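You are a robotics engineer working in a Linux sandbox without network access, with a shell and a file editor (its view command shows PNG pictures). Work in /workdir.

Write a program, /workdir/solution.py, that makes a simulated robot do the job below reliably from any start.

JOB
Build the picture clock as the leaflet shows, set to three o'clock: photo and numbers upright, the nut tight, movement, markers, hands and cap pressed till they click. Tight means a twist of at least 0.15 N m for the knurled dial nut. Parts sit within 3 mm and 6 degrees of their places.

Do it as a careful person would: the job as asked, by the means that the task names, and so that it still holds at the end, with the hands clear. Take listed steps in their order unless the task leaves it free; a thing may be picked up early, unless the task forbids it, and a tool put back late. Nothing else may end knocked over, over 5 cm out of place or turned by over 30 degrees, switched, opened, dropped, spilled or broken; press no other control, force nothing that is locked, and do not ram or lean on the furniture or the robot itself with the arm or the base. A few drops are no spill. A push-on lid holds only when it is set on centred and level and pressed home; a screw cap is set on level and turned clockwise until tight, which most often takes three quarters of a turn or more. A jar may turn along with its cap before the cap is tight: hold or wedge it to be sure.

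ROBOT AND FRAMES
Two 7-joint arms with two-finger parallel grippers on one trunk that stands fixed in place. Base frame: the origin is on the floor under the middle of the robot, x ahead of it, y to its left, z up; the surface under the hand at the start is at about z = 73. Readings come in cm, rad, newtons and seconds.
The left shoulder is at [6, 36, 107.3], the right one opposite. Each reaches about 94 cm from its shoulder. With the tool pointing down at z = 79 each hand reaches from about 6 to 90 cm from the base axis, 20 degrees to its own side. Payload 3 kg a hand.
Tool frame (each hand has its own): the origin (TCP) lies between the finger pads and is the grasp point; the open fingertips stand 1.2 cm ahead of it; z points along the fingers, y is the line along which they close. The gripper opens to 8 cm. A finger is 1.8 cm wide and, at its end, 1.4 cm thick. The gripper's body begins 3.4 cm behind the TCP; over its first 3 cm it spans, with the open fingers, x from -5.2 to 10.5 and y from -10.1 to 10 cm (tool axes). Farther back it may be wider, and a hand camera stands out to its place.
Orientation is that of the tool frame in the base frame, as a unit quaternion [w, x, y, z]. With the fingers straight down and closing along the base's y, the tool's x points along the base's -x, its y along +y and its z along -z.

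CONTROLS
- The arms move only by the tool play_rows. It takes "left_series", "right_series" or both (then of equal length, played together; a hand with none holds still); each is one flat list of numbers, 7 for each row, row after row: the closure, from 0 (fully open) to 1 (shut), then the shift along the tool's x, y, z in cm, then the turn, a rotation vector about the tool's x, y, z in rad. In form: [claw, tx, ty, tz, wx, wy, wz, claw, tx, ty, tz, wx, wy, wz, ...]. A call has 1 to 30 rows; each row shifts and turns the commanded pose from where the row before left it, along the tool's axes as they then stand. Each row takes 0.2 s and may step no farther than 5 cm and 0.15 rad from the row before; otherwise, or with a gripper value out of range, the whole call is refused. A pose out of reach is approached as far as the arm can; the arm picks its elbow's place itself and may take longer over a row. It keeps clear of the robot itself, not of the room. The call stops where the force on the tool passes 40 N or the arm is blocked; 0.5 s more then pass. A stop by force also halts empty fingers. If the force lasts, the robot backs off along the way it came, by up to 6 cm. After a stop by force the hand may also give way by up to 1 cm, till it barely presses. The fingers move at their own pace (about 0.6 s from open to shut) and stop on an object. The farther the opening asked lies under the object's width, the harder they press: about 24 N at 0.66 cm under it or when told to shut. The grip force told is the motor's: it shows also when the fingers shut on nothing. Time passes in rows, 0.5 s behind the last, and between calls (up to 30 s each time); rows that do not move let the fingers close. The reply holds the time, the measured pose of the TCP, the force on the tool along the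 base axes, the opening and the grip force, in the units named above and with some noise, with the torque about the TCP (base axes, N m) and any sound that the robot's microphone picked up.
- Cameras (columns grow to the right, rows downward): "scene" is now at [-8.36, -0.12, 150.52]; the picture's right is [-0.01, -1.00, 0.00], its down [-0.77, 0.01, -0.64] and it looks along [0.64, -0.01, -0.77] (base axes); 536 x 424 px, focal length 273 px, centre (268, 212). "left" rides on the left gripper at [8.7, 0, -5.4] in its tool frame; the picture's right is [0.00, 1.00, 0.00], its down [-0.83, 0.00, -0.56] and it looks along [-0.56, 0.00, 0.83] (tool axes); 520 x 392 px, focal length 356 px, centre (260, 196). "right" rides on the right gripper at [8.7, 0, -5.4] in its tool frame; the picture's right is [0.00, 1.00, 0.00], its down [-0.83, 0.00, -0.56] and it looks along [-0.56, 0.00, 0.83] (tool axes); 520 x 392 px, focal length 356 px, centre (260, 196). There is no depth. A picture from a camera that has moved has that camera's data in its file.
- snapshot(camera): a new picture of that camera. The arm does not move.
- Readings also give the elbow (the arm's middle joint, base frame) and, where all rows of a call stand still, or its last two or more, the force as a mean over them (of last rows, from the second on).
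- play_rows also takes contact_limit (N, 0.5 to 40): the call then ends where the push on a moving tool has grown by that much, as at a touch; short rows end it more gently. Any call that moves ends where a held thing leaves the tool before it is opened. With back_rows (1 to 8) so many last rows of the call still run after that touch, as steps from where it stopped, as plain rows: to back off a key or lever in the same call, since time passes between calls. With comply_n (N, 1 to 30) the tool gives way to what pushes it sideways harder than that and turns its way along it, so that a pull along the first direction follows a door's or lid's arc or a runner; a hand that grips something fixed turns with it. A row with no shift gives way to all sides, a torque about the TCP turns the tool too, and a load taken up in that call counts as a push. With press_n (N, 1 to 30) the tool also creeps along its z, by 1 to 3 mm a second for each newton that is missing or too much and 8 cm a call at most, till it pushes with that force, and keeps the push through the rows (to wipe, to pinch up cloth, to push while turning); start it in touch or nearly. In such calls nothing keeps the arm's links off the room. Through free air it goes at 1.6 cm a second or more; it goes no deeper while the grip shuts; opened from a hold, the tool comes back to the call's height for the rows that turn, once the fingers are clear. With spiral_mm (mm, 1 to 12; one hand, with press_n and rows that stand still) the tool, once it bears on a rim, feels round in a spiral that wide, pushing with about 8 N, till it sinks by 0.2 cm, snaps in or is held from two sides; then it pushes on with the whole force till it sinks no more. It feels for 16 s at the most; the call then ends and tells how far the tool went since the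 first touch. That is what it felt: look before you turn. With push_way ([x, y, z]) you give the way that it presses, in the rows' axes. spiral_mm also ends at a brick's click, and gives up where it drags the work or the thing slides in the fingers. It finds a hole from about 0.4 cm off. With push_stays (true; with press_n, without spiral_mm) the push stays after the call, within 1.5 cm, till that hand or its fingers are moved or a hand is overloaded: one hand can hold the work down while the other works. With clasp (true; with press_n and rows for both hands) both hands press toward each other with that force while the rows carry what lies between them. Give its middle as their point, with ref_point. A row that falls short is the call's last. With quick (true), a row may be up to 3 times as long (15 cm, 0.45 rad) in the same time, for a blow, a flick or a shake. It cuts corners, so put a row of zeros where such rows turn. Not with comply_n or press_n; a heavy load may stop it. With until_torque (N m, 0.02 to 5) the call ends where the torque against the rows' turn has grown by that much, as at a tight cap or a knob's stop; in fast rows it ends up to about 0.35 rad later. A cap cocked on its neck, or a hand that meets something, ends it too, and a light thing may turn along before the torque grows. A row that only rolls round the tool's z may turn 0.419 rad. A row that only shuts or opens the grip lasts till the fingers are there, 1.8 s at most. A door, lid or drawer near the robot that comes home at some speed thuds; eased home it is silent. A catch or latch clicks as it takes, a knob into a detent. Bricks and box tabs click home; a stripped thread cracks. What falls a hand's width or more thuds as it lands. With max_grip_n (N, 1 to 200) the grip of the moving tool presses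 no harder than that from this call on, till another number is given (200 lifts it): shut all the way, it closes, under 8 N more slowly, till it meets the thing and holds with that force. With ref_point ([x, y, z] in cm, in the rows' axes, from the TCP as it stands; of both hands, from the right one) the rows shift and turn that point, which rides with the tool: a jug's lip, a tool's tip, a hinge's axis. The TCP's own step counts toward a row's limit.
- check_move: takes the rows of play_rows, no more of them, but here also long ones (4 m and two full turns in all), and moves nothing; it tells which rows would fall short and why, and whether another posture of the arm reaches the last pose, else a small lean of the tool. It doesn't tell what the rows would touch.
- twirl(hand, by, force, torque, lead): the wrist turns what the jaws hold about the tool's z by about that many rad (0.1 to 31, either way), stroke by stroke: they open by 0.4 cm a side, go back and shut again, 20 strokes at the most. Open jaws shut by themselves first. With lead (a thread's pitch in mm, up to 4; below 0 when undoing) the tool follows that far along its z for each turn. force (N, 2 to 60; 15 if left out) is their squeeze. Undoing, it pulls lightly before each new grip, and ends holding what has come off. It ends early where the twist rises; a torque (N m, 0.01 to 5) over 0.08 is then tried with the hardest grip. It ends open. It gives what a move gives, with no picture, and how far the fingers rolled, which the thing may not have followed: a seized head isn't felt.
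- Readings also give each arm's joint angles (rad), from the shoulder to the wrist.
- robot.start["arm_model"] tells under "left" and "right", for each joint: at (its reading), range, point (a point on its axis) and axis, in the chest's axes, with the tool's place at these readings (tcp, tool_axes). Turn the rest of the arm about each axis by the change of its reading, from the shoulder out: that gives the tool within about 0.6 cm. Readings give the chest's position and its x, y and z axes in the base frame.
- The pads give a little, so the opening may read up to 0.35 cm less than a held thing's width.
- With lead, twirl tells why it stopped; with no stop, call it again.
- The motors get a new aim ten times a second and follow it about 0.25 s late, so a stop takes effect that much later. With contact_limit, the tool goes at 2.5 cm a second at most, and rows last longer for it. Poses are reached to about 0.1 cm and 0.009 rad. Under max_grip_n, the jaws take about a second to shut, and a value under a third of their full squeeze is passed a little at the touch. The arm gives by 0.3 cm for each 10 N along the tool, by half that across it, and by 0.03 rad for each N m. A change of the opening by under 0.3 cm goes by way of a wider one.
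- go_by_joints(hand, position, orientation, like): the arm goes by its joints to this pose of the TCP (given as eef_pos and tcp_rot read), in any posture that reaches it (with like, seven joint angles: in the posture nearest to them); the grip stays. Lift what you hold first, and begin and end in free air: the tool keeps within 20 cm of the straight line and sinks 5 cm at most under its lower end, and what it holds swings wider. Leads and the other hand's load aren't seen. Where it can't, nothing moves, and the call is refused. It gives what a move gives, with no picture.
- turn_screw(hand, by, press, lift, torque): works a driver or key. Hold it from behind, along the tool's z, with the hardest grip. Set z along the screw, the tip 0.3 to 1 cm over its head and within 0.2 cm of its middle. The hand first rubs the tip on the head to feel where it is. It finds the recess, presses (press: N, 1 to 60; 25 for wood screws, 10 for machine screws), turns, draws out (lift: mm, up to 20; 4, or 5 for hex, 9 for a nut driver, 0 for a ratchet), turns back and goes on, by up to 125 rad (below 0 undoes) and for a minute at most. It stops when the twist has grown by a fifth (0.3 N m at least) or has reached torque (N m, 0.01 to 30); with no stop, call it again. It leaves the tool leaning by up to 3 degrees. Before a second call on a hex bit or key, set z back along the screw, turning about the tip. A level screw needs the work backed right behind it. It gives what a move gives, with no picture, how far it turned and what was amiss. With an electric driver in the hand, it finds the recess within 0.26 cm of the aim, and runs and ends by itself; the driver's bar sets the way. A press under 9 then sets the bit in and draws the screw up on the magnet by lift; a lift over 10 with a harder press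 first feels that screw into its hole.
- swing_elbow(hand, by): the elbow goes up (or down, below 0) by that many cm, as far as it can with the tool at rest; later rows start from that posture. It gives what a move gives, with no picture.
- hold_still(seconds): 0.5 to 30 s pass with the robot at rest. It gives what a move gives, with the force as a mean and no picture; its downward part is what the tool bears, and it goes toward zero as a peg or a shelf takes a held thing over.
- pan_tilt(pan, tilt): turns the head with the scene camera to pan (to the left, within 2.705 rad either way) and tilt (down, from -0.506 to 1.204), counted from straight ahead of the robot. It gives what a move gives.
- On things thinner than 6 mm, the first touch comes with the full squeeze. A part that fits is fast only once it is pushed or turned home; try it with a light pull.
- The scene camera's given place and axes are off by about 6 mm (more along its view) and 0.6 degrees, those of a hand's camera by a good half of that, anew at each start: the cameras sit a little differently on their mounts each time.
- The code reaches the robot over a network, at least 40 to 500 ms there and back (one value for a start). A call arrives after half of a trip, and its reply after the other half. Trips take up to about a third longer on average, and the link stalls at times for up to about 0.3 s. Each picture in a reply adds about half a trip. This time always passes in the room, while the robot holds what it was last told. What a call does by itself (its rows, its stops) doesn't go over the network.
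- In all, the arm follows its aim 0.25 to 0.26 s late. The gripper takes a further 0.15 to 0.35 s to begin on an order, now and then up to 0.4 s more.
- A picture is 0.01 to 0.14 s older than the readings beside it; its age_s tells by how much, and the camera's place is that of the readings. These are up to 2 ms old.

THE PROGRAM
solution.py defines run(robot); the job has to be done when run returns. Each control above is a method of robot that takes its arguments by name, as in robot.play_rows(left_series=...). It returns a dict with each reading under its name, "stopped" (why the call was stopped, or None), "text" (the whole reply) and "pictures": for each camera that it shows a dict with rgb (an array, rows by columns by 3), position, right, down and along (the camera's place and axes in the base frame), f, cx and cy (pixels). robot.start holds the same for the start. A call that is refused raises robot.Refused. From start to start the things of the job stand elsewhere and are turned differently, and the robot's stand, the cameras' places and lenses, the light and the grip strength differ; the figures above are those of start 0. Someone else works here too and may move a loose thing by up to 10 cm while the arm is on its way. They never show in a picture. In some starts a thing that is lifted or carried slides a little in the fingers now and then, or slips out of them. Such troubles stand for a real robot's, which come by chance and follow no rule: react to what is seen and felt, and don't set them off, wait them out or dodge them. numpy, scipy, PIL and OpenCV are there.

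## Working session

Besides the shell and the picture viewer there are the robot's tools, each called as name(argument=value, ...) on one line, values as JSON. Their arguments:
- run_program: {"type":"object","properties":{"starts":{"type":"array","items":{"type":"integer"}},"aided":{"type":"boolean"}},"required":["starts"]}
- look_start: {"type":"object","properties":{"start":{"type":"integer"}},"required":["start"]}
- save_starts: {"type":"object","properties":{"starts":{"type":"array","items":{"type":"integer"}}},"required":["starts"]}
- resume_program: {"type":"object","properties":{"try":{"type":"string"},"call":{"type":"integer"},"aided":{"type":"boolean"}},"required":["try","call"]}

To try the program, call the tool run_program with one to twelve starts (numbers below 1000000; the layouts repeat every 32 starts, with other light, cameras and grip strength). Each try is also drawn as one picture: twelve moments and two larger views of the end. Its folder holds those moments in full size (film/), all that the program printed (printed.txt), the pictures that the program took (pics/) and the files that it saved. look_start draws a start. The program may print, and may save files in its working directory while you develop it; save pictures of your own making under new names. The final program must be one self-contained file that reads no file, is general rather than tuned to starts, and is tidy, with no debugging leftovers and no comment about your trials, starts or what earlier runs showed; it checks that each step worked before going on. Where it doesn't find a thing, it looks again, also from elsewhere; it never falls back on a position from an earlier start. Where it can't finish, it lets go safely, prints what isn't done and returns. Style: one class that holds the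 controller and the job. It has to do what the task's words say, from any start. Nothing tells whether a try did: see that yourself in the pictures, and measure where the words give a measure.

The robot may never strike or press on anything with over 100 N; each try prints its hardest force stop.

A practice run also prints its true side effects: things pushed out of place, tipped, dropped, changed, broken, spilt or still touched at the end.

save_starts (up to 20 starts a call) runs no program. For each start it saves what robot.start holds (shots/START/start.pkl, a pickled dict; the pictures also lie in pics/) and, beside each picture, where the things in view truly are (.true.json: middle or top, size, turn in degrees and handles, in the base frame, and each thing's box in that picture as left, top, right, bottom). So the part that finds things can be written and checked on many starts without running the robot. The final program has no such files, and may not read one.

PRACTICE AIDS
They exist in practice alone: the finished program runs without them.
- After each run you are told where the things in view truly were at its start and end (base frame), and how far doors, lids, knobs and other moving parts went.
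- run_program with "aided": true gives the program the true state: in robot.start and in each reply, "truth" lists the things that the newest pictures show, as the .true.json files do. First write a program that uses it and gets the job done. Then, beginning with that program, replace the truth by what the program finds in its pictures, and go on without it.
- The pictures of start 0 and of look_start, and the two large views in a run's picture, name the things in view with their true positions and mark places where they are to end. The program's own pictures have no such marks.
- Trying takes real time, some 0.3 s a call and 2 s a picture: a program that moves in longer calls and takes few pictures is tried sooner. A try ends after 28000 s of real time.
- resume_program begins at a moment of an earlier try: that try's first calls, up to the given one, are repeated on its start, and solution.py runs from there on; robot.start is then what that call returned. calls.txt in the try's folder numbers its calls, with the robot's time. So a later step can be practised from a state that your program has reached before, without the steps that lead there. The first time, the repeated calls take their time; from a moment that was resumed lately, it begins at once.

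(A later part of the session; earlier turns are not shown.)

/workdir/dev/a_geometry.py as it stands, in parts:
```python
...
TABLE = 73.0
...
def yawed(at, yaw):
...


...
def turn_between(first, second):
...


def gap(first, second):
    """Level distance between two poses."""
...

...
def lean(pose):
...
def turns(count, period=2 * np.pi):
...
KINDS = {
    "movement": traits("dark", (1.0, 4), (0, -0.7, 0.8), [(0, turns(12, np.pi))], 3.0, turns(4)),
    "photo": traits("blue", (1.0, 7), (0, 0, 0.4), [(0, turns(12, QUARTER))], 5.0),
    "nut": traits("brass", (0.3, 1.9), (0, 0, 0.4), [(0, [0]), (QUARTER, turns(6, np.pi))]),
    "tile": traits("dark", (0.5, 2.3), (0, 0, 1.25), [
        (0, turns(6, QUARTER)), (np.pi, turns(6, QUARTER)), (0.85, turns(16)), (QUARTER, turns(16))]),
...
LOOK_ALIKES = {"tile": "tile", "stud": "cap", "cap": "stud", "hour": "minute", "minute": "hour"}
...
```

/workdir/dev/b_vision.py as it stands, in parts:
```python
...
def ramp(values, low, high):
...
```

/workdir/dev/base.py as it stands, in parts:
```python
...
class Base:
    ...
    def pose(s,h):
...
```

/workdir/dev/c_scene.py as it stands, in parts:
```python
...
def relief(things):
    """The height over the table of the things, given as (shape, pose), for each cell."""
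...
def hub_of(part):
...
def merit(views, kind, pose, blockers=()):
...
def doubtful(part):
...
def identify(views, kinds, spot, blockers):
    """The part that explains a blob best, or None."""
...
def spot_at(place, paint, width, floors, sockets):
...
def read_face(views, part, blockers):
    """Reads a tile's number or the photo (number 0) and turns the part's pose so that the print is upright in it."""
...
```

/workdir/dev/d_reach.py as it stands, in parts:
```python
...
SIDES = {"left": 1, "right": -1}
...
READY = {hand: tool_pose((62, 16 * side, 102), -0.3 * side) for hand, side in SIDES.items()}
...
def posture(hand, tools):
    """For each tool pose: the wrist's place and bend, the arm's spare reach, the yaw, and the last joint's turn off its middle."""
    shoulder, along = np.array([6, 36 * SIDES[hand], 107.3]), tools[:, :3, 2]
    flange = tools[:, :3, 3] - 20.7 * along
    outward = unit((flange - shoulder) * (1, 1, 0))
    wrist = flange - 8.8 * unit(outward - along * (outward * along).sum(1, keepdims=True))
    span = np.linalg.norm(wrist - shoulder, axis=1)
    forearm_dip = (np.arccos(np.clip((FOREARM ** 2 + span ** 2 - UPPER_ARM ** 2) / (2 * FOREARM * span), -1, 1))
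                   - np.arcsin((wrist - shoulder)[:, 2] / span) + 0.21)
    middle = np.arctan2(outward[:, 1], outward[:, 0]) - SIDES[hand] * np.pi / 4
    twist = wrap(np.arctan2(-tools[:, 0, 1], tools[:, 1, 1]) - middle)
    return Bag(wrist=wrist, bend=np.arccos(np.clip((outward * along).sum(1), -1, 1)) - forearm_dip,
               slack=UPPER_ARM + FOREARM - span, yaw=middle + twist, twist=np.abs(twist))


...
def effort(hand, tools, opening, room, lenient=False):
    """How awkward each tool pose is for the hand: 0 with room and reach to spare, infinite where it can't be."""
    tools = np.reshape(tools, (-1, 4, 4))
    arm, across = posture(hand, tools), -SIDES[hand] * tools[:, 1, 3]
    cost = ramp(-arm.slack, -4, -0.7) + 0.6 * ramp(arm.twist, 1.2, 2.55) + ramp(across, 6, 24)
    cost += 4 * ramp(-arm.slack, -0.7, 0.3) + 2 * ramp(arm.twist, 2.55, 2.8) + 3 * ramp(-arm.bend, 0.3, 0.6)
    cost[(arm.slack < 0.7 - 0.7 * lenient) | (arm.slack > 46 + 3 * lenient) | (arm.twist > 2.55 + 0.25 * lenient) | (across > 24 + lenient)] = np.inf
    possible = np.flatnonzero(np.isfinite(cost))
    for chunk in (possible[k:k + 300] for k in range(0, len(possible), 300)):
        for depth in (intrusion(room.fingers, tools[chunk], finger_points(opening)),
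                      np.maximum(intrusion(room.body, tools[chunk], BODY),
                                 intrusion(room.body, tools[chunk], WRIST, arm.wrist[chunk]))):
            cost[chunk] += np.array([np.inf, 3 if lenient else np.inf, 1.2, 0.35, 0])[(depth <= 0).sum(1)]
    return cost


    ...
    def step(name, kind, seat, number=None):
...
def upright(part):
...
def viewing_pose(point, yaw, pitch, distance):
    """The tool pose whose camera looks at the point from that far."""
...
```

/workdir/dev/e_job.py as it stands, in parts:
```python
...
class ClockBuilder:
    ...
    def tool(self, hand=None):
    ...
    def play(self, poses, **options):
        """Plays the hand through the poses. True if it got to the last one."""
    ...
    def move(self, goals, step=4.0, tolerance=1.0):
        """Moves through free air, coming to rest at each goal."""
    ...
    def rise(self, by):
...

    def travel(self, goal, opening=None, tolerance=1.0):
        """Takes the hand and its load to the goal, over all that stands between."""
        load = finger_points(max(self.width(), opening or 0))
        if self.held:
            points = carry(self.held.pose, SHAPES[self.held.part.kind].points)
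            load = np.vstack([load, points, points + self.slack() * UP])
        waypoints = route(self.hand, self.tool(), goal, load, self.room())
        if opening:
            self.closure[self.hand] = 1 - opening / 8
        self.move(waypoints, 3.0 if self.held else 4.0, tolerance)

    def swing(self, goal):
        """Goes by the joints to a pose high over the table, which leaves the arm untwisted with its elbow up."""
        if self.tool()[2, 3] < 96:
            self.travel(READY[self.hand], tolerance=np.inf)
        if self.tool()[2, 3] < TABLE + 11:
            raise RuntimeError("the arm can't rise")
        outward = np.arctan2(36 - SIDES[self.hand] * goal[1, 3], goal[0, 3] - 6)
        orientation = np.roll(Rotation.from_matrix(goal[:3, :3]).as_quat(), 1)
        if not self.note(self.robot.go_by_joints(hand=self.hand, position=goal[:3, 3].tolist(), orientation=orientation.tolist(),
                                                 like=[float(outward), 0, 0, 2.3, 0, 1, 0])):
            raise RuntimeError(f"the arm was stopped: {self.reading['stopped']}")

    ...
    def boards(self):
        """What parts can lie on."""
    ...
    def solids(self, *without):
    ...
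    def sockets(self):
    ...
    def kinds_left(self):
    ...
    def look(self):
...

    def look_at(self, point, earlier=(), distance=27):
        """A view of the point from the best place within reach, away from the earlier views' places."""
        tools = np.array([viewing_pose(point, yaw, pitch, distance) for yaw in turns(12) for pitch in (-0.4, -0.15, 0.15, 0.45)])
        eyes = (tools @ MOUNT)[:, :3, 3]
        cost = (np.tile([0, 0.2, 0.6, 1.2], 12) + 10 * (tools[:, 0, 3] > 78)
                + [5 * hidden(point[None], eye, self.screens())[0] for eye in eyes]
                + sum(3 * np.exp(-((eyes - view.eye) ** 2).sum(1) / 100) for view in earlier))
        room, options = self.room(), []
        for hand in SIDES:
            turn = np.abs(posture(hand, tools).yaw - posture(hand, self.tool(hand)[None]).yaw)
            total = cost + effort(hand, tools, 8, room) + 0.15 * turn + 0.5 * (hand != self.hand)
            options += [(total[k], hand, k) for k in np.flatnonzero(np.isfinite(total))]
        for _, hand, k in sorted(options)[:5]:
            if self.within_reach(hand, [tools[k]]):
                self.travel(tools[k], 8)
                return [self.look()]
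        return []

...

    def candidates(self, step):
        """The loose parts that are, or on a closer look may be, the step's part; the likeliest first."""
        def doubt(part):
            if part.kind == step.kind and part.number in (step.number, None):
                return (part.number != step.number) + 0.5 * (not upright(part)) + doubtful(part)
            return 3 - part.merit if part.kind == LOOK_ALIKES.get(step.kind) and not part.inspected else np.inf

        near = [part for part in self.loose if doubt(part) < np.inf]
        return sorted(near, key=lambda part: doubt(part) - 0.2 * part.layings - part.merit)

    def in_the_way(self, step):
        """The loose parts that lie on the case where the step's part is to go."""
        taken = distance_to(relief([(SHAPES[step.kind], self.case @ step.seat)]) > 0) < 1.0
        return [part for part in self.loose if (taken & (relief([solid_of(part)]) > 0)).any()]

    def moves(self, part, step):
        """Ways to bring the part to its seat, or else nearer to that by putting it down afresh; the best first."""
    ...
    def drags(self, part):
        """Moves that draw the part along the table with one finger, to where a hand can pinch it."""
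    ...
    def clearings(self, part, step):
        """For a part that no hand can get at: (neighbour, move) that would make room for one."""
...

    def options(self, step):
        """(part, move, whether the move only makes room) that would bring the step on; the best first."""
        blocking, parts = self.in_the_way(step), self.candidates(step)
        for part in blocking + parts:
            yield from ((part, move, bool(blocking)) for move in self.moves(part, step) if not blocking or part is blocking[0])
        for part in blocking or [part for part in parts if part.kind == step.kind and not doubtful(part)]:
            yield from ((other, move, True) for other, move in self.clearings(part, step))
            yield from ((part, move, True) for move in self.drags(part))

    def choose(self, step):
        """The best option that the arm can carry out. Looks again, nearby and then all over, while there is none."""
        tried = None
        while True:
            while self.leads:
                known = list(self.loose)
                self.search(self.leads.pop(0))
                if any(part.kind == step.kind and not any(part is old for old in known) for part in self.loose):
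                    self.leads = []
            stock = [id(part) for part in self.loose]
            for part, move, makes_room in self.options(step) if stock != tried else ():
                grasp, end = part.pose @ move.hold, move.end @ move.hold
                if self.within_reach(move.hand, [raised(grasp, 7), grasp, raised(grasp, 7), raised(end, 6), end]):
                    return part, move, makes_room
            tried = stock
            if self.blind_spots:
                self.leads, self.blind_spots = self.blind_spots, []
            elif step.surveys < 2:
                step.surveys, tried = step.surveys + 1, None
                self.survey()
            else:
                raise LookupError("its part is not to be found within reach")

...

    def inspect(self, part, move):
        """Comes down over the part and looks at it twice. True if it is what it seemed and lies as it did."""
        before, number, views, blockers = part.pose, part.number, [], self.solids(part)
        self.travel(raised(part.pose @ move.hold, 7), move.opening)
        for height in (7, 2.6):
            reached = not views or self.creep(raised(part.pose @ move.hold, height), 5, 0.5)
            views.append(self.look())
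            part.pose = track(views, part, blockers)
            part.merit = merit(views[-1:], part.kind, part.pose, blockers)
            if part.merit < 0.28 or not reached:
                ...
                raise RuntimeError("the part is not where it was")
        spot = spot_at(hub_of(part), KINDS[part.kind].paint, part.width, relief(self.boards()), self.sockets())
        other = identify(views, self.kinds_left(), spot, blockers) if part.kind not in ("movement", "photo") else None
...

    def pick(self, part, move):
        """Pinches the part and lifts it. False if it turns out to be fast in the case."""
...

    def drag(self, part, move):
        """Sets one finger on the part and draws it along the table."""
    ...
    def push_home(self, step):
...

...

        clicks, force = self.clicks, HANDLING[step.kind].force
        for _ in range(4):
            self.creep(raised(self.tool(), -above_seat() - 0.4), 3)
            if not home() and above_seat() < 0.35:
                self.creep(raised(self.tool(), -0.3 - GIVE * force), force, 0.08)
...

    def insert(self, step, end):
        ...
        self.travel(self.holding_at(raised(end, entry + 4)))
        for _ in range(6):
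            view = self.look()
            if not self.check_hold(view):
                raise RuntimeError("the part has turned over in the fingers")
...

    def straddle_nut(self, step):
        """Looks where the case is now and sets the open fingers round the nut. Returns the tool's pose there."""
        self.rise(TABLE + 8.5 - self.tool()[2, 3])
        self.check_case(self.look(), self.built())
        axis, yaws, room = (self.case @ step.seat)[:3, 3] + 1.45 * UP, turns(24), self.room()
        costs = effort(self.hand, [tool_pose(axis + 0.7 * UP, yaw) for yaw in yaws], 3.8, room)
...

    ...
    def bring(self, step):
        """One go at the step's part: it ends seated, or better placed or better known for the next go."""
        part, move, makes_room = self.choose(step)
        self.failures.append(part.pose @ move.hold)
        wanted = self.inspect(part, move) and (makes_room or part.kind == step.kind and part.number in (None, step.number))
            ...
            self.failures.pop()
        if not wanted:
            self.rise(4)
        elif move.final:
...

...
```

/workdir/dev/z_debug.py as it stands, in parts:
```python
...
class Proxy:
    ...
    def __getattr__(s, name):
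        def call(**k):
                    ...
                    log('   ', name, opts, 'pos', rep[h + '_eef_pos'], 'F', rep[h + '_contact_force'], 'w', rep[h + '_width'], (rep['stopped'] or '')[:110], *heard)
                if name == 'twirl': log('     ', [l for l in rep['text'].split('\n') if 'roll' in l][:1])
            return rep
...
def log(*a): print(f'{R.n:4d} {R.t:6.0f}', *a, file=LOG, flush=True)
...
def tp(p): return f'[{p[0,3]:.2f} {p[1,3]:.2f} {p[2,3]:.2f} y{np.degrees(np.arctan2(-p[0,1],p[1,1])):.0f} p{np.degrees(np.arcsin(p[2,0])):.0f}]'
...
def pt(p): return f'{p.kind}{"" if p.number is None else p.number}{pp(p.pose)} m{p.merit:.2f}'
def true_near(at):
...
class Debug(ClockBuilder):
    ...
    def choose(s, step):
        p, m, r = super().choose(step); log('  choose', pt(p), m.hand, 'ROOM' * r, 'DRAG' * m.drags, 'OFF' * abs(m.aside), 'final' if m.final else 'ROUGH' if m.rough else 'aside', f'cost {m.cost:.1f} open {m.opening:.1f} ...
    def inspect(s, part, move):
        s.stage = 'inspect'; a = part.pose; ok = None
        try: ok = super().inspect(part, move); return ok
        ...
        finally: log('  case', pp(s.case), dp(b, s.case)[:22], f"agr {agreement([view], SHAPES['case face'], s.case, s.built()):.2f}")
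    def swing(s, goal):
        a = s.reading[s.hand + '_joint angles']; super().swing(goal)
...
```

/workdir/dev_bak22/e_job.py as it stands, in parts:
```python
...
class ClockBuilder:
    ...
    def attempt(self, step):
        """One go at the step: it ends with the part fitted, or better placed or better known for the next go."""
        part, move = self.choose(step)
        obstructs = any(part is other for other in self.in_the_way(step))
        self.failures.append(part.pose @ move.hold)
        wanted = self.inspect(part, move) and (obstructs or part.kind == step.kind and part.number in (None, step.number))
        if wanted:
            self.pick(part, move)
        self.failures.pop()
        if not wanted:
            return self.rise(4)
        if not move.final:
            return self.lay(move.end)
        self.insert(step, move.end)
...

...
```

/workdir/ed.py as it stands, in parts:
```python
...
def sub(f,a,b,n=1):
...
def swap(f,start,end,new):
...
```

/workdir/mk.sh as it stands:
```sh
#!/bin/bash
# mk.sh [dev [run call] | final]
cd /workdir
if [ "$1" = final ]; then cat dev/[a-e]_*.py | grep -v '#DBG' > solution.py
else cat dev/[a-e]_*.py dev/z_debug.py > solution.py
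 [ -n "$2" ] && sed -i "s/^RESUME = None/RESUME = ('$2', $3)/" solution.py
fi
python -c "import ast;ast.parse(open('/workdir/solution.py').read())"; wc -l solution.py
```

```bash
cd /workdir; cp -r dev dev_bak25; python - <<'E'
from ed import *
sub('e','''    def swing(self, goal):
        """Goes by the joints to a pose high over the table, which leaves the arm untwisted with its elbow up."""
        if self.tool()[2, 3] < 96:
            self.travel(READY[self.hand], tolerance=np.inf)
        if self.tool()[2, 3] < TABLE + 11:
''','''    def unwind(self):
        """Rolls the hand back if its last joint is at an end of its range, where the tool's pose does not tell which end."""
        twist = self.reading[f"{self.hand}_joint angles"][6] + np.pi / 4
        if abs(twist) > 2.6:
            self.play([self.tool() @ yawed((0, 0, 0), SIDES[self.hand] * share * twist) for share in np.linspace(0, 0.5, 12)])

    def swing(self, goal):
        """Goes by the joints to a pose high over the table, which leaves the arm untwisted with its elbow up."""
        for _ in range(3):
            if self.tool()[2, 3] < 96:
                self.unwind()
                self.travel(READY[self.hand], tolerance=np.inf)
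        if self.tool()[2, 3] < TABLE + 16:
''')
sub('e','''        self.rise(TABLE + 8.5 - self.tool()[2, 3])
        self.check_case''','''        self.rise(TABLE + 8.5 - self.tool()[2, 3])
        self.unwind()
        self.check_case''')
sub('e','''    def look_at(self, point, earlier=(), distance=27):
        """A view of the point from the best place within reach, away from the earlier views' places."""
        tools = np.array([viewing_pose(point, yaw, pitch, distance) for yaw in turns(12) for pitch in (-0.4, -0.15, 0.15, 0.45)])
''','''    def look_at(self, point, earlier=(), distance=27, pitches=(-0.4, -0.15, 0.15, 0.45)):
        """A view of the point from the best place within reach, away from the earlier views' places."""
        tools = np.array([viewing_pose(point, yaw, pitch, distance) for yaw in turns(12) for pitch in pitches])
''')
swap('e','''    def candidates(self, step):''','''    def in_the_way''','''    def candidates(self, step):
        """The loose parts that may be the step's part; the likeliest first."""
        def doubt(part):
            return (part.number != step.number) + 0.5 * (not upright(part)) + doubtful(part) - 0.2 * part.layings - part.merit

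        return sorted((part for part in self.loose if part.kind == step.kind and part.number in (step.number, None)), key=doubt)

''')
sub('e','''if part.kind == step.kind and not doubtful(part)]:''','''if not doubtful(part)]:''')
sub('e','''            stock = [id(part) for part in self.loose]
''','''            stock = [(id(part), part.kind, part.number) for part in self.loose]
''')
sub('e','''            tried = stock
            if self.blind_spots:
''','''            tried = stock
            alike = [part for part in self.loose if part.kind == LOOK_ALIKES.get(step.kind) and not part.inspected]
            if alike:
                self.make_sure(max(alike, key=lambda part: part.merit))
            elif self.blind_spots:
''')
swap('e','''        spot = spot_at(hub_of(part), KINDS[part.kind].paint, part.width''','''    def pick(''','''        self.recognise(part, views)
        return part.inspected and part.number == number and np.linalg.norm(turn_between(before, part.pose)) < 0.3

''')
sub('e','''    def inspect(self, part, move):
''','''    def recognise(self, part, views):
        """Puts the part's kind, way of lying and number right by close views. It counts as inspected if only the number is new."""
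        blockers = self.solids(part)
        spot = spot_at(hub_of(part), KINDS[part.kind].paint, part.width, relief(self.boards()), self.sockets())
        other = identify(views, self.kinds_left(), spot, blockers) if part.kind not in ("movement", "photo") else None
        same = not other or (other.kind == part.kind and abs(lean(other.pose) - lean(part.pose)) < 0.2
                             and abs(other.pose[2, 3] - part.pose[2, 3]) < 0.3)
        if not same:
            margin = 0.01 + 0.05 * part.inspected + 0.1 * np.linalg.norm(hub_of(other) - hub_of(part))
            same = other.merit < merit(views, part.kind, part.pose, blockers) + margin
        if not same:
            part.kind, part.pose, part.merit, part.number = other.kind, other.pose, other.merit, None
        read_face(views, part, blockers)
        part.inspected = same

    def make_sure(self, part):
        """Looks at the part from two sides and at a slant, which tells it from its look-alikes."""
        views = []
        for _ in range(2):
            views += self.look_at(hub_of(part), views, 18, (0.15, 0.05, 0.3, 0.45))
        if views:
            self.recognise(part, views)
        part.inspected = True

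    def inspect(self, part, move):
''')
sub('e','''        for _ in range(6):
            view = self.look()
            if not self.check_hold''','''        for _ in range(4):
            view = self.look()
            if not self.check_hold''')
swap('e','''        part, move, makes_room = self.choose(step)
''','''        if not wanted:
''','''        part, move = self.choose(step)
        self.failures.append(part.pose @ move.hold)
        wanted = self.inspect(part, move)
        if wanted and move.drags:
            return self.drag(part, move)
        if wanted and not self.pick(part, move):
            if part.kind == step.kind and gap(part.pose, self.case @ step.seat) < 0.5:
                return self.fitted.append(step)
            raise RuntimeError("the part is fast in the case")
        self.failures.pop()
''')
swap('e','''    def options(self, step):''','''    def choose(''','''    def options(self, step):
        """(part, move) that would bring the step on, if only by making room; the best first."""
        blocking, parts = self.in_the_way(step), self.candidates(step)
        for part in blocking[:1] or parts:
            yield from ((part, move) for move in self.moves(part, step))
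        for part in blocking or [part for part in parts if not doubtful(part)]:
            yield from self.clearings(part, step)
            yield from ((part, move) for move in self.drags(part))

''')
sub('e','for part, move, makes_room in self.options','for part, move in self.options')
sub('e','return part, move, makes_room','return part, move')
sub('z','''p, m, r = super().choose(step); log('  choose', pt(p), m.hand, 'ROOM' * r,''','''p, m = super().choose(step); log('  choose', pt(p), m.hand, 'ROOM' * (p.kind != step.kind),''')
sub('z','''tp(m.end @ m.hold)); return p, m, r''','''tp(m.end @ m.hold)); return p, m
    def make_sure(s, part):
        s.stage = 'sure'; a = pt(part); super().make_sure(part); log('  sure', a, '->', pt(part), true_near(hub_of(part)))''')
E
grep -n "def options" -A45 dev/e_job.py; ./mk.sh dev
```

```text
425:    def options(self, step):
426-        """(part, move) that would bring the step on, if only by making room; the best first."""
427-        blocking, parts = self.in_the_way(step), self.candidates(step)
428-        for part in blocking[:1] or parts:
429-            yield from ((part, move) for move in self.moves(part, step))
430-        for part in blocking or [part for part in parts if not doubtful(part)]:
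431-            yield from self.clearings(part, step)
432-            yield from ((part, move) for move in self.drags(part))
433-
434-    def choose(self, step):
435-        """The best option that the arm can carry out. Looks again, nearby and then all over, while there is none."""
436-        tried = None
437-        while True:
438-            while self.leads:
439-                known = list(self.loose)
440-                self.search(self.leads.pop(0))
441-                if any(part.kind == step.kind and not any(part is old for old in known) for part in self.loose):
442-                    self.leads = []
443-            stock = [(id(part), part.kind, part.number) for part in self.loose]
444-            for part, move in self.options(step) if stock != tried else ():
445-                grasp, end = part.pose @ move.hold, move.end @ move.hold
446-                if self.within_reach(move.hand, [raised(grasp, 7), grasp, raised(grasp, 7), raised(end, 6), end]):
447-                    return part, move
448-            tried = stock
449-            alike = [part for part in self.loose if part.kind == LOOK_ALIKES.get(step.kind) and not part.inspected]
450-            if alike:
451-                self.make_sure(max(alike, key=lambda part: part.merit))
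452-            elif self.blind_spots:
453-                self.leads, self.blind_spots = self.blind_spots, []
454-            elif step.surveys < 2:
455-                step.surveys, tried = step.surveys + 1, None
456-                self.survey()
457-            else:
458-                raise LookupError("its part is not to be found within reach")
459-
460-    # -------- handling a part
461-
462-    def recognise(self, part, views):
463-        """Puts the part's kind, way of lying and number right by close views. It counts as inspected if only the number is new."""
464-        blockers = self.solids(part)
465-        spot = spot_at(hub_of(part), KINDS[part.kind].paint, part.width, relief(self.boards()), self.sockets())
466-        other = identify(views, self.kinds_left(), spot, blockers) if part.kind not in ("movement", "photo") else None
467-        same = not other or (other.kind == part.kind and abs(lean(other.pose) - lean(part.pose)) < 0.2
468-                             and abs(other.pose[2, 3] - part.pose[2, 3]) < 0.3)
469-        if not same:
470-            margin = 0.01 + 0.05 * part.inspected + 0.1 * np.linalg.norm(hub_of(other) - hub_of(part))
2054 solution.py
```

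```bash
cd /workdir; python - <<'E'
from ed import *
swap('e','''    def unwind(self):''','''    def swing(''','')
sub('e','''    def travel(self, goal, opening=None, tolerance=1.0):
        """Takes the hand and its load to the goal, over all that stands between."""
''','''    def unwind(self):
        """Rolls the hand back if it has turned so far that its pose no longer tells which way round it came."""
        twist = SIDES[self.hand] * (self.reading[f"{self.hand}_joint angles"][6] + np.pi / 4)
        if abs(twist - posture(self.hand, self.tool()[None]).twist[0]) > np.pi:
            self.play([self.tool() @ yawed((0, 0, 0), share * twist) for share in np.linspace(0, 0.4, 10)])

    def travel(self, goal, opening=None, tolerance=1.0):
        """Takes the hand and its load to the goal, over all that stands between."""
        self.unwind()
''')
sub('e','''                self.unwind()
                self.travel(READY''','''                self.travel(READY''')
sub('e','''        self.unwind()
        self.check_case''','''        self.check_case''')
sub('d','twist=np.abs(twist))','twist=twist)')
sub('d','''    cost = ramp(-arm.slack, -4, -0.7) + 0.6 * ramp(arm.twist, 1.2, 2.55) + ramp(across, 6, 24)
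    cost += 4 * ramp(-arm.slack, -0.7, 0.3) + 2 * ramp(arm.twist, 2.55, 2.8) + 3 * ramp(-arm.bend, 0.3, 0.6)
    cost[(arm.slack < 0.7 - 0.7 * lenient) | (arm.slack > 46 + 3 * lenient) | (arm.twist > 2.55 + 0.25 * lenient) | (across > 24 + lenient)] = np.inf
''','''    slack, twist = arm.slack, np.abs(arm.twist)
    cost = ramp(-slack, -4, -0.7) + 0.6 * ramp(twist, 1.2, 2.55) + ramp(across, 6, 24)
    cost += 4 * ramp(-slack, -0.7, 0.3) + 2 * ramp(twist, 2.55, 2.8) + 3 * ramp(-arm.bend, 0.3, 0.6)
    cost[(slack < 0.7 - 0.7 * lenient) | (slack > 46 + 3 * lenient) | (twist > 2.55 + 0.25 * lenient) | (across > 24 + lenient)] = np.inf
''')
sub('z','''    def swing(s, goal):''','''    def unwind(s):
        a = s.reading[s.hand + '_joint angles']; n = R.n; super().unwind()
        if R.n != n: log('  unwind', a, '->', s.reading[s.hand + '_joint angles'])
    def swing(s, goal):''')
sub('z',"if name == 'twirl': log('     ', ","if name == 'twirl': log('     ', rep[h + '_joint angles'], ")
E
grep -n "\.twist" dev/*_*.py; ./mk.sh dev
```

```text
dev/d_reach.py:65:    slack, twist = arm.slack, np.abs(arm.twist)
dev/e_job.py:101:        if abs(twist - posture(self.hand, self.tool()[None]).twist[0]) > np.pi:
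2057 solution.py
```

run_program(starts=[176,178,193,162,163,164,166,167,168,171], aided=true)

```text
start 176: the program ran to its end; ended at 1139 s after 656 calls; force stops 0; side effects: none; picture: runs/037_start176/film.png
truly, at the start (base frame, cm): square clock case middle [60.3, -23.4, 74.8], turned -91.0 degrees; lake photo dial middle [74.8, -58.3, 73.7], turned -112.0 degrees; clock movement middle [60.0, -50.3, 76.1], turned -152.0 degrees; knurled dial nut middle [34.0, -32.6, 73.4], turned 24.0 degrees; number twelve tile middle [49.0, 10.4, 73.8], turned 5.0 degrees; number three tile middle [44.8, 0.5, 73.8], turned -72.0 degrees; number six tile middle [43.0, -21.4, 73.8], turned -162.0 degrees; number nine tile middle [74.0, 12.7, 73.8], turned 2.0 degrees; round hour stud middle [79.5, -11.7, 73.8], turned -13.0 degrees; round hour stud middle [61.4, -9.5, 73.8], turned 127.0 degrees; round hour stud middle [48.5, 19.4, 73.8], turned 112.0 degrees; round hour stud middle [84.1, 11.5, 73.8], turned -173.0 degrees; round hour stud middle [53.6, -9.2, 73.8], turned 94.0 degrees; round hour stud middle [78.4, 9.4, 73.8], turned -128.0 degrees; round hour stud middle [73.5, -2.6, 73.8], turned 116.0 degrees; short hour hand middle [37.0, -38.5, 73.4], turned -1.0 degrees
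truly, at the end (base frame, cm): square clock case middle [59.4, -24.0, 74.8], turned -91.0 degrees; lake photo dial middle [58.1, -24.0, 76.0], turned -91.0 degrees; clock movement middle [57.4, -23.9, 76.7], turned -92.0 degrees; knurled dial nut middle [58.1, -23.9, 77.1], turned 113.0 degrees; number twelve tile middle [65.9, -24.1, 76.7], turned -91.0 degrees; number three tile middle [57.9, -31.7, 76.7], turned -91.0 degrees; number six tile middle [50.3, -23.7, 76.7], turned -93.0 degrees; number nine tile middle [58.3, -16.1, 76.7], turned -92.0 degrees; round hour stud middle [50.2, -28.2, 76.7], turned 106.0 degrees; round hour stud middle [53.4, -31.6, 76.7], turned 36.0 degrees; round hour stud middle [50.4, -19.2, 76.7], turned 112.0 degrees; round hour stud middle [66.0, -19.6, 76.7], turned 171.0 degrees; round hour stud middle [65.8, -28.6, 76.7], turned 107.0 degrees; round hour stud middle [62.4, -31.8, 76.7], turned 57.0 degrees; round hour stud middle [53.8, -16.0, 76.7], turned 126.0 degrees; round hour stud middle [62.8, -16.2, 76.7], turned 11.0 degrees
The clock is built and set to three o'clock.

start 178: the program ran to its end; ended at 1388 s after 749 calls; force stops 0; side effects: none; picture: runs/037_start178/film.png
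truly, at the start (base frame, cm): square clock case middle [66.1, -21.1, 74.8], turned -86.0 degrees; lake photo dial middle [59.1, -44.7, 73.7], turned 180.0 degrees; clock movement middle [57.1, -61.4, 76.1], turned 36.0 degrees; number twelve tile middle [76.3, 16.6, 73.8], turned 66.0 degrees; number three tile middle [74.1, 8.9, 73.8], turned 1.0 degrees; number six tile middle [74.1, 3.5, 73.8], turned -31.0 degrees; number nine tile middle [35.4, -7.3, 73.8], turned 37.0 degrees; round hour stud middle [46.9, -12.2, 73.8], turned -146.0 degrees; round hour stud middle [47.7, 9.6, 73.8], turned 150.0 degrees; round hour stud middle [82.0, 8.2, 73.8], turned 140.0 degrees; round hour stud middle [76.4, -5.5, 73.8], turned -62.0 degrees; round hour stud middle [51.3, -13.4, 73.8], turned -45.0 degrees; short hour hand middle [71.5, -36.8, 73.4], turned 88.0 degrees; long minute hand middle [75.6, -55.1, 73.4], turned 79.0 degrees; marker rack middle [61.0, 2.5, 73.8], turned -90.0 degrees; short candle middle [61.0, 19.5, 77.4], turned -90.0 degrees
truly, at the end (base frame, cm): square clock case middle [65.7, -21.7, 74.8], turned -87.0 degrees; lake photo dial middle [64.4, -21.8, 76.0], turned -87.0 degrees; knurled dial nut middle [64.4, -21.7, 77.1], turned -63.0 degrees; number twelve tile middle [72.2, -21.3, 76.7], turned -87.0 degrees; number three tile middle [64.8, -29.5, 76.7], turned -87.0 degrees; number six tile middle [56.6, -22.2, 76.7], turned -87.0 degrees; number nine tile middle [63.9, -13.9, 76.7], turned -87.0 degrees; round hour stud middle [56.4, -17.7, 76.7], turned -68.0 degrees; round hour stud middle [69.3, -29.3, 76.7], turned 139.0 degrees; round hour stud middle [59.5, -14.2, 76.7], turned -131.0 degrees; round hour stud middle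 [60.4, -29.8, 76.7], turned 9.0 degrees; round hour stud middle [68.4, -13.7, 76.7], turned 148.0 degrees; round hour stud middle [56.9, -26.7, 76.7], turned 81.0 degrees; round hour stud middle [71.9, -16.8, 76.7], turned -59.0 degrees; round hour stud middle [72.4, -25.8, 76.7], turned -45.0 degrees; short hour hand middle [64.5, -23.4, 78.0], turned -88.0 degrees
The clock is built and set to three o'clock.

start 193: the program ran to its end; ended at 1308 s after 737 calls; force stops 0; side effects: none; picture: runs/037_start193/film.png
truly, at the start (base frame, cm): square clock case middle [70.7, -13.1, 74.8], turned -91.0 degrees; lake photo dial middle [69.0, -31.5, 73.7], turned -92.0 degrees; clock movement middle [61.6, -44.7, 76.1], turned -75.0 degrees; knurled dial nut middle [79.8, -33.6, 73.4], turned 18.0 degrees; number twelve tile middle [46.9, 16.6, 73.8], turned -57.0 degrees; number three tile middle [54.7, 7.7, 73.8], turned -166.0 degrees; number six tile middle [51.4, -22.1, 73.8], turned -21.0 degrees; number nine tile middle [52.9, -12.5, 73.8], turned 106.0 degrees; round hour stud middle [64.9, 0.9, 73.8], turned 0.0 degrees; round hour stud middle [48.6, -16.1, 73.8], turned 114.0 degrees; round hour stud middle [71.1, 28.2, 73.8], turned -78.0 degrees; round hour stud middle [79.0, 25.2, 73.8], turned 4.0 degrees; round hour stud middle [71.5, 26.6, 73.8], turned 146.0 degrees; round hour stud middle [61.2, 27.3, 73.8], turned 54.0 degrees; short hour hand middle [73.1, -55.9, 73.4], turned 8.0 degrees; long minute hand middle [76.0, -44.0, 73.4], turned -49.0 degrees
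truly, at the end (base frame, cm): square clock case middle [70.2, -13.1, 74.8], turned -91.0 degrees; lake photo dial middle [68.9, -13.1, 76.0], turned -91.0 degrees; knurled dial nut middle [68.9, -13.1, 77.1], turned 40.0 degrees; number twelve tile middle [76.7, -13.3, 76.7], turned -89.0 degrees; number three tile middle [68.7, -20.9, 76.7], turned -91.0 degrees; number six tile middle [61.1, -12.9, 76.7], turned -91.0 degrees; number nine tile middle [69.1, -5.3, 76.7], turned -92.0 degrees; round hour stud middle [61.2, -8.4, 76.7], turned -3.0 degrees; round hour stud middle [61.0, -17.4, 76.7], turned 166.0 degrees; round hour stud middle [73.5, -5.4, 76.7], turned 46.0 degrees; round hour stud middle [76.8, -8.8, 76.7], turned -63.0 degrees; round hour stud middle [76.6, -17.8, 76.7], turned 22.0 degrees; round hour stud middle [73.2, -21.0, 76.7], turned -41.0 degrees; round hour stud middle [64.6, -5.2, 76.7], turned -87.0 degrees; round hour stud middle [64.2, -20.8, 76.7], turned -39.0 degrees; short hour hand middle [68.9, -14.8, 78.0], turned -90.0 degrees
The clock is built and set to three o'clock.

start 162: the program ran to its end; ended at 1736 s after 935 calls; force stops 0; side effects: none; picture: runs/037_start162/film.png
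truly, at the start (base frame, cm): square clock case middle [69.3, -3.0, 74.8], turned -90.0 degrees; lake photo dial middle [53.3, -22.9, 73.7], turned -71.0 degrees; clock movement middle [88.1, -40.5, 76.1], turned 3.0 degrees; knurled dial nut middle [78.3, -21.3, 73.4], turned 69.0 degrees; number twelve tile middle [65.4, 9.8, 73.9], turned 26.0 degrees; number three tile middle [41.9, 10.1, 73.8], turned 24.0 degrees; number six tile middle [47.8, 16.5, 73.8], turned 150.0 degrees; number nine tile middle [79.7, 16.2, 73.8], turned 164.0 degrees; round hour stud middle [78.1, 23.6, 73.8], turned 159.0 degrees; round hour stud middle [55.8, 32.5, 73.8], turned 1.0 degrees; round hour stud middle [77.2, 12.1, 73.8], turned 170.0 degrees; round hour stud middle [47.7, 21.3, 73.8], turned -23.0 degrees; round hour stud middle [42.8, 15.9, 73.8], turned -4.0 degrees; round hour stud middle [44.7, 25.9, 73.8], turned -56.0 degrees; round hour stud middle [71.4, 36.5, 73.8], turned -99.0 degrees; round hour stud middle [87.8, 30.1, 73.8], turned 105.0 degrees
truly, at the end (base frame, cm): square clock case middle [69.0, -3.1, 74.8], turned -91.0 degrees; lake photo dial middle [67.7, -3.1, 76.0], turned -91.0 degrees; knurled dial nut middle [67.7, -3.1, 77.1], turned 101.0 degrees; number twelve tile middle [75.5, -3.2, 76.7], turned -92.0 degrees; number three tile middle [67.6, -10.9, 76.7], turned -91.0 degrees; number six tile middle [59.9, -3.0, 76.7], turned -91.0 degrees; number nine tile middle [67.8, 4.7, 76.7], turned -92.0 degrees; round hour stud middle [75.6, 1.3, 76.7], turned -72.0 degrees; round hour stud middle [72.1, -11.0, 76.7], turned -97.0 degrees; round hour stud middle [63.1, -10.8, 76.7], turned 26.0 degrees; round hour stud middle [59.8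, -7.5, 76.7], turned -149.0 degrees; round hour stud middle [75.4, -7.7, 76.7], turned 74.0 degrees; short hour hand middle [67.7, -4.7, 78.0], turned -90.0 degrees; long minute hand middle [70.3, -3.1, 78.9], turned -91.0 degrees; domed center cap middle [67.7, -3.1, 79.9], turned 93.0 degrees; candle cup middle [57.0, 39.5, 74.7], turned -90.0 degrees
The clock is built and set to three o'clock.

start 163: the program ran to its end; ended at 1642 s after 906 calls; force stops 0; side effects: none; picture: runs/037_start163/film.png
truly, at the start (base frame, cm): square clock case middle [70.4, -17.1, 74.8], turned -91.0 degrees; lake photo dial middle [83.6, -53.0, 73.7], turned -45.0 degrees; clock movement middle [55.3, -34.9, 76.1], turned 75.0 degrees; knurled dial nut middle [62.5, -32.2, 73.4], turned 5.0 degrees; number twelve tile middle [63.1, 20.3, 73.8], turned -25.0 degrees; number three tile middle [45.8, 16.7, 73.8], turned -132.0 degrees; number six tile middle [51.9, -15.9, 73.8], turned 88.0 degrees; number nine tile middle [53.5, -8.2, 73.8], turned 65.0 degrees; round hour stud middle [47.0, 2.0, 73.8], turned 27.0 degrees; round hour stud middle [82.1, 2.3, 73.8], turned 62.0 degrees; round hour stud middle [51.3, 7.7, 73.8], turned 162.0 degrees; round hour stud middle [60.4, 15.6, 74.7], turned 1.0 degrees; round hour stud middle [61.8, -6.0, 73.8], turned 145.0 degrees; round hour stud middle [81.2, -4.2, 73.8], turned 177.0 degrees; round hour stud middle [76.0, 9.1, 73.8], turned -68.0 degrees; short hour hand middle [68.6, -46.2, 73.4], turned -6.0 degrees
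truly, at the end (base frame, cm): square clock case middle [70.1, -17.4, 74.8], turned -89.0 degrees; lake photo dial middle [68.8, -17.5, 76.0], turned -89.0 degrees; clock movement middle [68.1, -17.5, 76.7], turned -89.0 degrees; knurled dial nut middle [68.8, -17.5, 77.1], turned -51.0 degrees; number twelve tile middle [76.6, -17.4, 76.7], turned -89.0 degrees; number three tile middle [69.0, -25.3, 76.7], turned -89.0 degrees; number six tile middle [61.0, -17.6, 76.7], turned -89.0 degrees; number nine tile middle [68.7, -9.7, 76.7], turned -89.0 degrees; round hour stud middle [61.1, -22.1, 76.7], turned -41.0 degrees; round hour stud middle [61.0, -13.1, 76.7], turned -25.0 degrees; round hour stud middle [73.5, -25.2, 76.7], turned 58.0 degrees; round hour stud middle [76.6, -12.9, 76.7], turned 30.0 degrees; round hour stud middle [64.2, -9.7, 76.7], turned -115.0 degrees; round hour stud middle [64.5, -25.3, 76.7], turned 66.0 degrees; round hour stud middle [73.2, -9.6, 76.7], turned 178.0 degrees; round hour stud middle [76.7, -21.9, 76.7], turned -112.0 degrees
Gave up on hour hand: its part is not to be found within reach. Not done: hour hand, minute hand, cap.

start 164: the program ran to its end; ended at 1898 s after 864 calls; force stops 0; side effects: none; picture: runs/037_start164/film.png
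truly, at the start (base frame, cm): square clock case middle [64.6, -2.7, 74.8], turned -89.0 degrees; lake photo dial middle [46.6, -23.6, 73.7], turned -19.0 degrees; clock movement middle [46.1, -45.9, 76.1], turned -30.0 degrees; knurled dial nut middle [60.1, -20.8, 73.4], turned -115.0 degrees; number twelve tile middle [47.0, 18.6, 73.8], turned 53.0 degrees; number three tile middle [41.9, 1.9, 73.8], turned 1.0 degrees; number six tile middle [38.2, 12.8, 73.8], turned 58.0 degrees; number nine tile middle [36.4, 6.7, 73.8], turned -45.0 degrees; round hour stud middle [74.8, 18.3, 73.8], turned -142.0 degrees; round hour stud middle [65.4, 41.1, 73.8], turned 107.0 degrees; round hour stud middle [75.8, 38.8, 73.8], turned 61.0 degrees; round hour stud middle [74.9, 26.9, 73.8], turned -131.0 degrees; round hour stud middle [74.9, 13.5, 73.8], turned 165.0 degrees; short hour hand middle [64.6, -44.4, 73.4], turned -30.0 degrees; long minute hand middle [87.7, -28.5, 73.4], turned -172.0 degrees; domed center cap middle [69.9, -33.4, 73.6], turned -146.0 degrees
truly, at the end (base frame, cm): square clock case middle [64.3, -2.7, 74.8], turned -89.0 degrees; lake photo dial middle [63.0, -2.8, 76.0], turned -89.0 degrees; knurled dial nut middle [63.0, -2.8, 77.1], turned -171.0 degrees; number twelve tile middle [70.8, -2.6, 76.7], turned -89.0 degrees; number three tile middle [63.2, -10.6, 76.7], turned -89.0 degrees; number six tile middle [55.2, -2.9, 76.7], turned -89.0 degrees; round hour stud middle [67.7, -10.5, 76.7], turned -153.0 degrees; round hour stud middle [55.3, -7.4, 76.7], turned -176.0 degrees; round hour stud middle [70.9, -7.1, 76.7], turned -40.0 degrees; round hour stud middle [58.7, -10.6, 76.7], turned 89.0 degrees; round hour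 stud middle [70.8, 1.9, 76.7], turned 101.0 degrees; short hour hand middle [63.0, -4.4, 78.0], turned -89.0 degrees; long minute hand middle [65.7, -2.7, 78.9], turned -89.0 degrees; domed center cap middle [63.0, -2.8, 79.9], turned -162.0 degrees; short candle middle [57.4, 38.7, 77.4], turned -89.0 degrees; candle cup middle [52.0, 39.5, 74.7], turned -90.0 degrees
The clock is built and set to three o'clock.

start 166: the program ran to its end; ended at 1074 s after 490 calls; force stops 0; side effects: none; picture: runs/037_start166/film.png
truly, at the start (base frame, cm): square clock case middle [66.4, -13.5, 74.8], turned -91.0 degrees; lake photo dial middle [39.9, -18.3, 73.7], turned 70.0 degrees; clock movement middle [68.4, -33.7, 76.1], turned 171.0 degrees; knurled dial nut middle [81.2, -27.4, 73.4], turned -101.0 degrees; number twelve tile middle [52.8, 0.2, 73.9], turned 63.0 degrees; number three tile middle [44.3, 12.3, 73.8], turned -62.0 degrees; number six tile middle [47.2, 3.3, 73.8], turned -93.0 degrees; number nine tile middle [75.0, 2.3, 73.8], turned -101.0 degrees; round hour stud middle [73.7, 18.1, 73.8], turned -120.0 degrees; round hour stud middle [77.8, 11.1, 73.8], turned 73.0 degrees; round hour stud middle [50.9, -10.2, 73.8], turned 95.0 degrees; round hour stud middle [70.6, 3.0, 73.8], turned -155.0 degrees; round hour stud middle [73.0, 12.1, 73.8], turned 32.0 degrees; short hour hand middle [82.0, -34.5, 73.4], turned 92.0 degrees; long minute hand middle [57.8, -43.0, 73.4], turned -178.0 degrees; domed center cap middle [73.9, -49.0, 73.6], turned 139.0 degrees
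truly, at the end (base frame, cm): square clock case middle [66.4, -13.8, 74.8], turned -91.0 degrees; lake photo dial middle [65.1, -13.8, 76.0], turned -91.0 degrees; clock movement middle [64.4, -13.8, 76.7], turned -92.0 degrees; knurled dial nut middle [65.1, -13.8, 77.1], turned -169.0 degrees; number three tile middle [64.9, -21.6, 76.7], turned -93.0 degrees; number six tile middle [57.3, -13.6, 76.7], turned -93.0 degrees; number nine tile middle [65.3, -6.0, 76.7], turned -91.0 degrees; round hour stud middle [40.0, 3.7, 73.8], turned 99.0 degrees; round hour stud middle [43.7, 26.1, 73.8], turned -48.0 degrees; round hour stud middle [38.2, 16.3, 73.8], turned 5.0 degrees; round hour stud middle [50.9, -10.2, 73.8], turned 95.0 degrees; short hour hand middle [82.0, -34.5, 73.4], turned 92.0 degrees; long minute hand middle [57.8, -43.0, 73.4], turned -178.0 degrees; domed center cap middle [73.9, -49.0, 73.6], turned 139.0 degrees; round foot middle [52.0, 37.5, 73.9], turned -90.0 degrees; candle cup middle [52.0, 29.5, 74.7], turned -90.0 degrees
Gave up on tile 12: its part is not to be found within reach. Not done: tile 12, stud 1, stud 2, stud 3, stud 4, stud 5, stud 6, stud 7, stud 8, hour hand, minute hand, cap.

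start 167: the program ran to its end; ended at 1664 s after 823 calls; force stops 0; side effects: none; picture: runs/037_start167/film.png
truly, at the start (base frame, cm): square clock case middle [70.3, -15.8, 74.8], turned -92.0 degrees; lake photo dial middle [41.8, -37.1, 73.7], turned 89.0 degrees; clock movement middle [69.2, -51.4, 76.1], turned -135.0 degrees; knurled dial nut middle [50.7, -26.5, 73.4], turned -66.0 degrees; number twelve tile middle [50.0, 14.0, 73.8], turned -10.0 degrees; number three tile middle [77.9, 23.7, 73.8], turned -111.0 degrees; number six tile middle [65.2, -1.7, 73.8], turned -54.0 degrees; number nine tile middle [51.5, -10.4, 73.8], turned 54.0 degrees; round hour stud middle [84.2, 16.3, 73.8], turned -23.0 degrees; round hour stud middle [78.6, 18.5, 73.8], turned -129.0 degrees; round hour stud middle [76.2, 17.3, 73.8], turned -89.0 degrees; round hour stud middle [64.4, 25.5, 73.8], turned -89.0 degrees; round hour stud middle [78.0, 12.9, 73.8], turned -116.0 degrees; short hour hand middle [79.2, -55.0, 73.4], turned 128.0 degrees; long minute hand middle [71.3, -39.5, 73.4], turned 130.0 degrees; domed center cap middle [80.0, -36.0, 73.6], turned -67.0 degrees
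truly, at the end (base frame, cm): square clock case middle [70.3, -16.4, 74.8], turned -92.0 degrees; lake photo dial middle [69.0, -16.3, 76.0], turned -92.0 degrees; knurled dial nut middle [69.0, -16.4, 77.1], turned -51.0 degrees; number twelve tile middle [76.8, -16.7, 76.7], turned -92.0 degrees; number three tile middle [68.7, -24.1, 76.7], turned -92.0 degrees; number six tile middle [61.2, -16.1, 76.7], turned -93.0 degrees; number nine tile middle [69.3, -8.6, 76.7], turned -93.0 degrees; round hour stud middle [61.0, -20.5, 76.7], turned -37.0 degrees; round hour stud middle [76.6, -21.1, 76.7], turned 6.0 degrees; round hour stud middle [73.2, -24.3, 76.7], turned -179.0 degrees; round hour stud middle [61.4, -11.6, 76.7], turned 49.0 degrees; round hour stud middle [76.9, -12.2, 76.7], turned 173.0 degrees; round hour stud middle [64.8, -8.4, 76.7], turned 74.0 degrees; round hour stud middle [64.2, -24.0, 76.7], turned -135.0 degrees; round hour stud middle [73.8, -8.7, 76.7], turned 150.0 degrees; short hour hand middle [68.9, -18.0, 78.0], turned -92.0 degrees
The clock is built and set to three o'clock.

start 168: the program ran to its end; ended at 1559 s after 771 calls; force stops 1, the hardest at 40 N; side effects: none; picture: runs/037_start168/film.png
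truly, at the start (base frame, cm): square clock case middle [69.3, -3.0, 74.8], turned -90.0 degrees; lake photo dial middle [69.6, -27.6, 73.7], turned -29.0 degrees; clock movement middle [86.4, -36.9, 76.1], turned -166.0 degrees; knurled dial nut middle [66.4, -39.6, 73.4], turned -76.0 degrees; number twelve tile middle [52.1, 3.4, 73.8], turned 160.0 degrees; number three tile middle [75.6, 28.6, 73.9], turned -113.0 degrees; number six tile middle [52.7, 24.7, 73.8], turned -88.0 degrees; number nine tile middle [78.1, 18.2, 73.8], turned 99.0 degrees; round hour stud middle [77.9, 10.3, 73.8], turned -93.0 degrees; round hour stud middle [46.8, 7.4, 73.8], turned 41.0 degrees; round hour stud middle [81.1, 28.9, 73.8], turned 25.0 degrees; round hour stud middle [61.3, 35.1, 73.8], turned 54.0 degrees; round hour stud middle [54.0, 14.3, 73.8], turned -91.0 degrees; round hour stud middle [48.7, 17.7, 73.8], turned 40.0 degrees; round hour stud middle [85.5, 33.6, 73.8], turned 127.0 degrees; round hour stud middle [70.3, 39.5, 73.8], turned -150.0 degrees
truly, at the end (base frame, cm): square clock case middle [68.9, -3.0, 74.8], turned -91.0 degrees; lake photo dial middle [67.7, -3.0, 76.0], turned -91.0 degrees; knurled dial nut middle [67.7, -3.0, 77.1], turned -60.0 degrees; number twelve tile middle [75.5, -3.1, 76.7], turned -91.0 degrees; number three tile middle [67.5, -10.8, 76.7], turned -91.0 degrees; number six tile middle [59.9, -2.8, 76.7], turned -91.0 degrees; number nine tile middle [67.8, 4.8, 76.7], turned -91.0 degrees; round hour stud middle [75.5, 1.4, 76.7], turned -108.0 degrees; round hour stud middle [59.8, -7.3, 76.7], turned 116.0 degrees; round hour stud middle [59.9, 1.7, 76.7], turned -21.0 degrees; round hour stud middle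 [63.0, -10.7, 76.7], turned -9.0 degrees; round hour stud middle [75.4, -7.6, 76.7], turned -137.0 degrees; round hour stud middle [72.0, -10.9, 76.7], turned 19.0 degrees; round hour stud middle [63.3, 4.9, 76.7], turned -49.0 degrees; short hour hand middle [67.6, -4.6, 78.0], turned -91.0 degrees; long minute hand middle [70.3, -3.0, 78.9], turned -90.0 degrees
The clock is built and set to three o'clock.

start 171: the program ran to its end; ended at 1493 s after 772 calls; force stops 0; side effects: none; picture: runs/037_start171/film.png
truly, at the start (base frame, cm): square clock case middle [68.9, -31.2, 74.8], turned -180.0 degrees; lake photo dial middle [51.1, -63.8, 73.7], turned -126.0 degrees; clock movement middle [73.8, -58.1, 76.1], turned 22.0 degrees; knurled dial nut middle [58.1, -49.5, 73.4], turned 173.0 degrees; number twelve tile middle [52.6, 12.4, 73.8], turned 52.0 degrees; number three tile middle [84.3, -2.0, 73.8], turned 10.0 degrees; number six tile middle [77.7, 8.8, 73.8], turned -104.0 degrees; number nine tile middle [45.9, -12.5, 73.8], turned 5.0 degrees; round hour stud middle [70.3, -13.9, 73.8], turned 65.0 degrees; round hour stud middle [48.4, 8.3, 73.8], turned 5.0 degrees; round hour stud middle [53.9, -38.3, 73.8], turned -23.0 degrees; round hour stud middle [80.0, 15.6, 73.8], turned 98.0 degrees; round hour stud middle [59.6, -14.7, 73.8], turned 91.0 degrees; round hour stud middle [67.9, -11.7, 73.8], turned -77.0 degrees; round hour stud middle [50.2, -16.1, 73.8], turned -9.0 degrees; short hour hand middle [46.5, -37.8, 73.4], turned 168.0 degrees
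truly, at the end (base frame, cm): square clock case middle [68.0, -31.4, 74.8], turned -179.0 degrees; lake photo dial middle [68.0, -30.1, 76.0], turned -179.0 degrees; knurled dial nut middle [68.0, -30.1, 77.1], turned 155.0 degrees; number twelve tile middle [68.2, -37.9, 76.7], turned -179.0 degrees; number three tile middle [60.2, -30.2, 76.7], turned -179.0 degrees; number six tile middle [67.9, -22.3, 76.7], turned -177.0 degrees; number nine tile middle [75.8, -29.9, 76.7], turned -179.0 degrees; round hour stud middle [60.3, -34.7, 76.7], turned 35.0 degrees; round hour stud middle [75.9, -34.4, 76.7], turned -56.0 degrees; round hour stud middle [72.7, -37.8, 76.7], turned -142.0 degrees; round hour stud middle [75.7, -25.4, 76.7], turned 25.0 degrees; round hour stud middle [60.1, -25.7, 76.7], turned 92.0 degrees; round hour stud middle [63.7, -38.0, 76.7], turned 136.0 degrees; round hour stud middle [63.4, -22.4, 76.7], turned 147.0 degrees; round hour stud middle [72.4, -22.2, 76.7], turned -125.0 degrees; short hour hand middle [66.4, -30.1, 78.0], turned -179.0 degrees
The clock is built and set to three o'clock.
```

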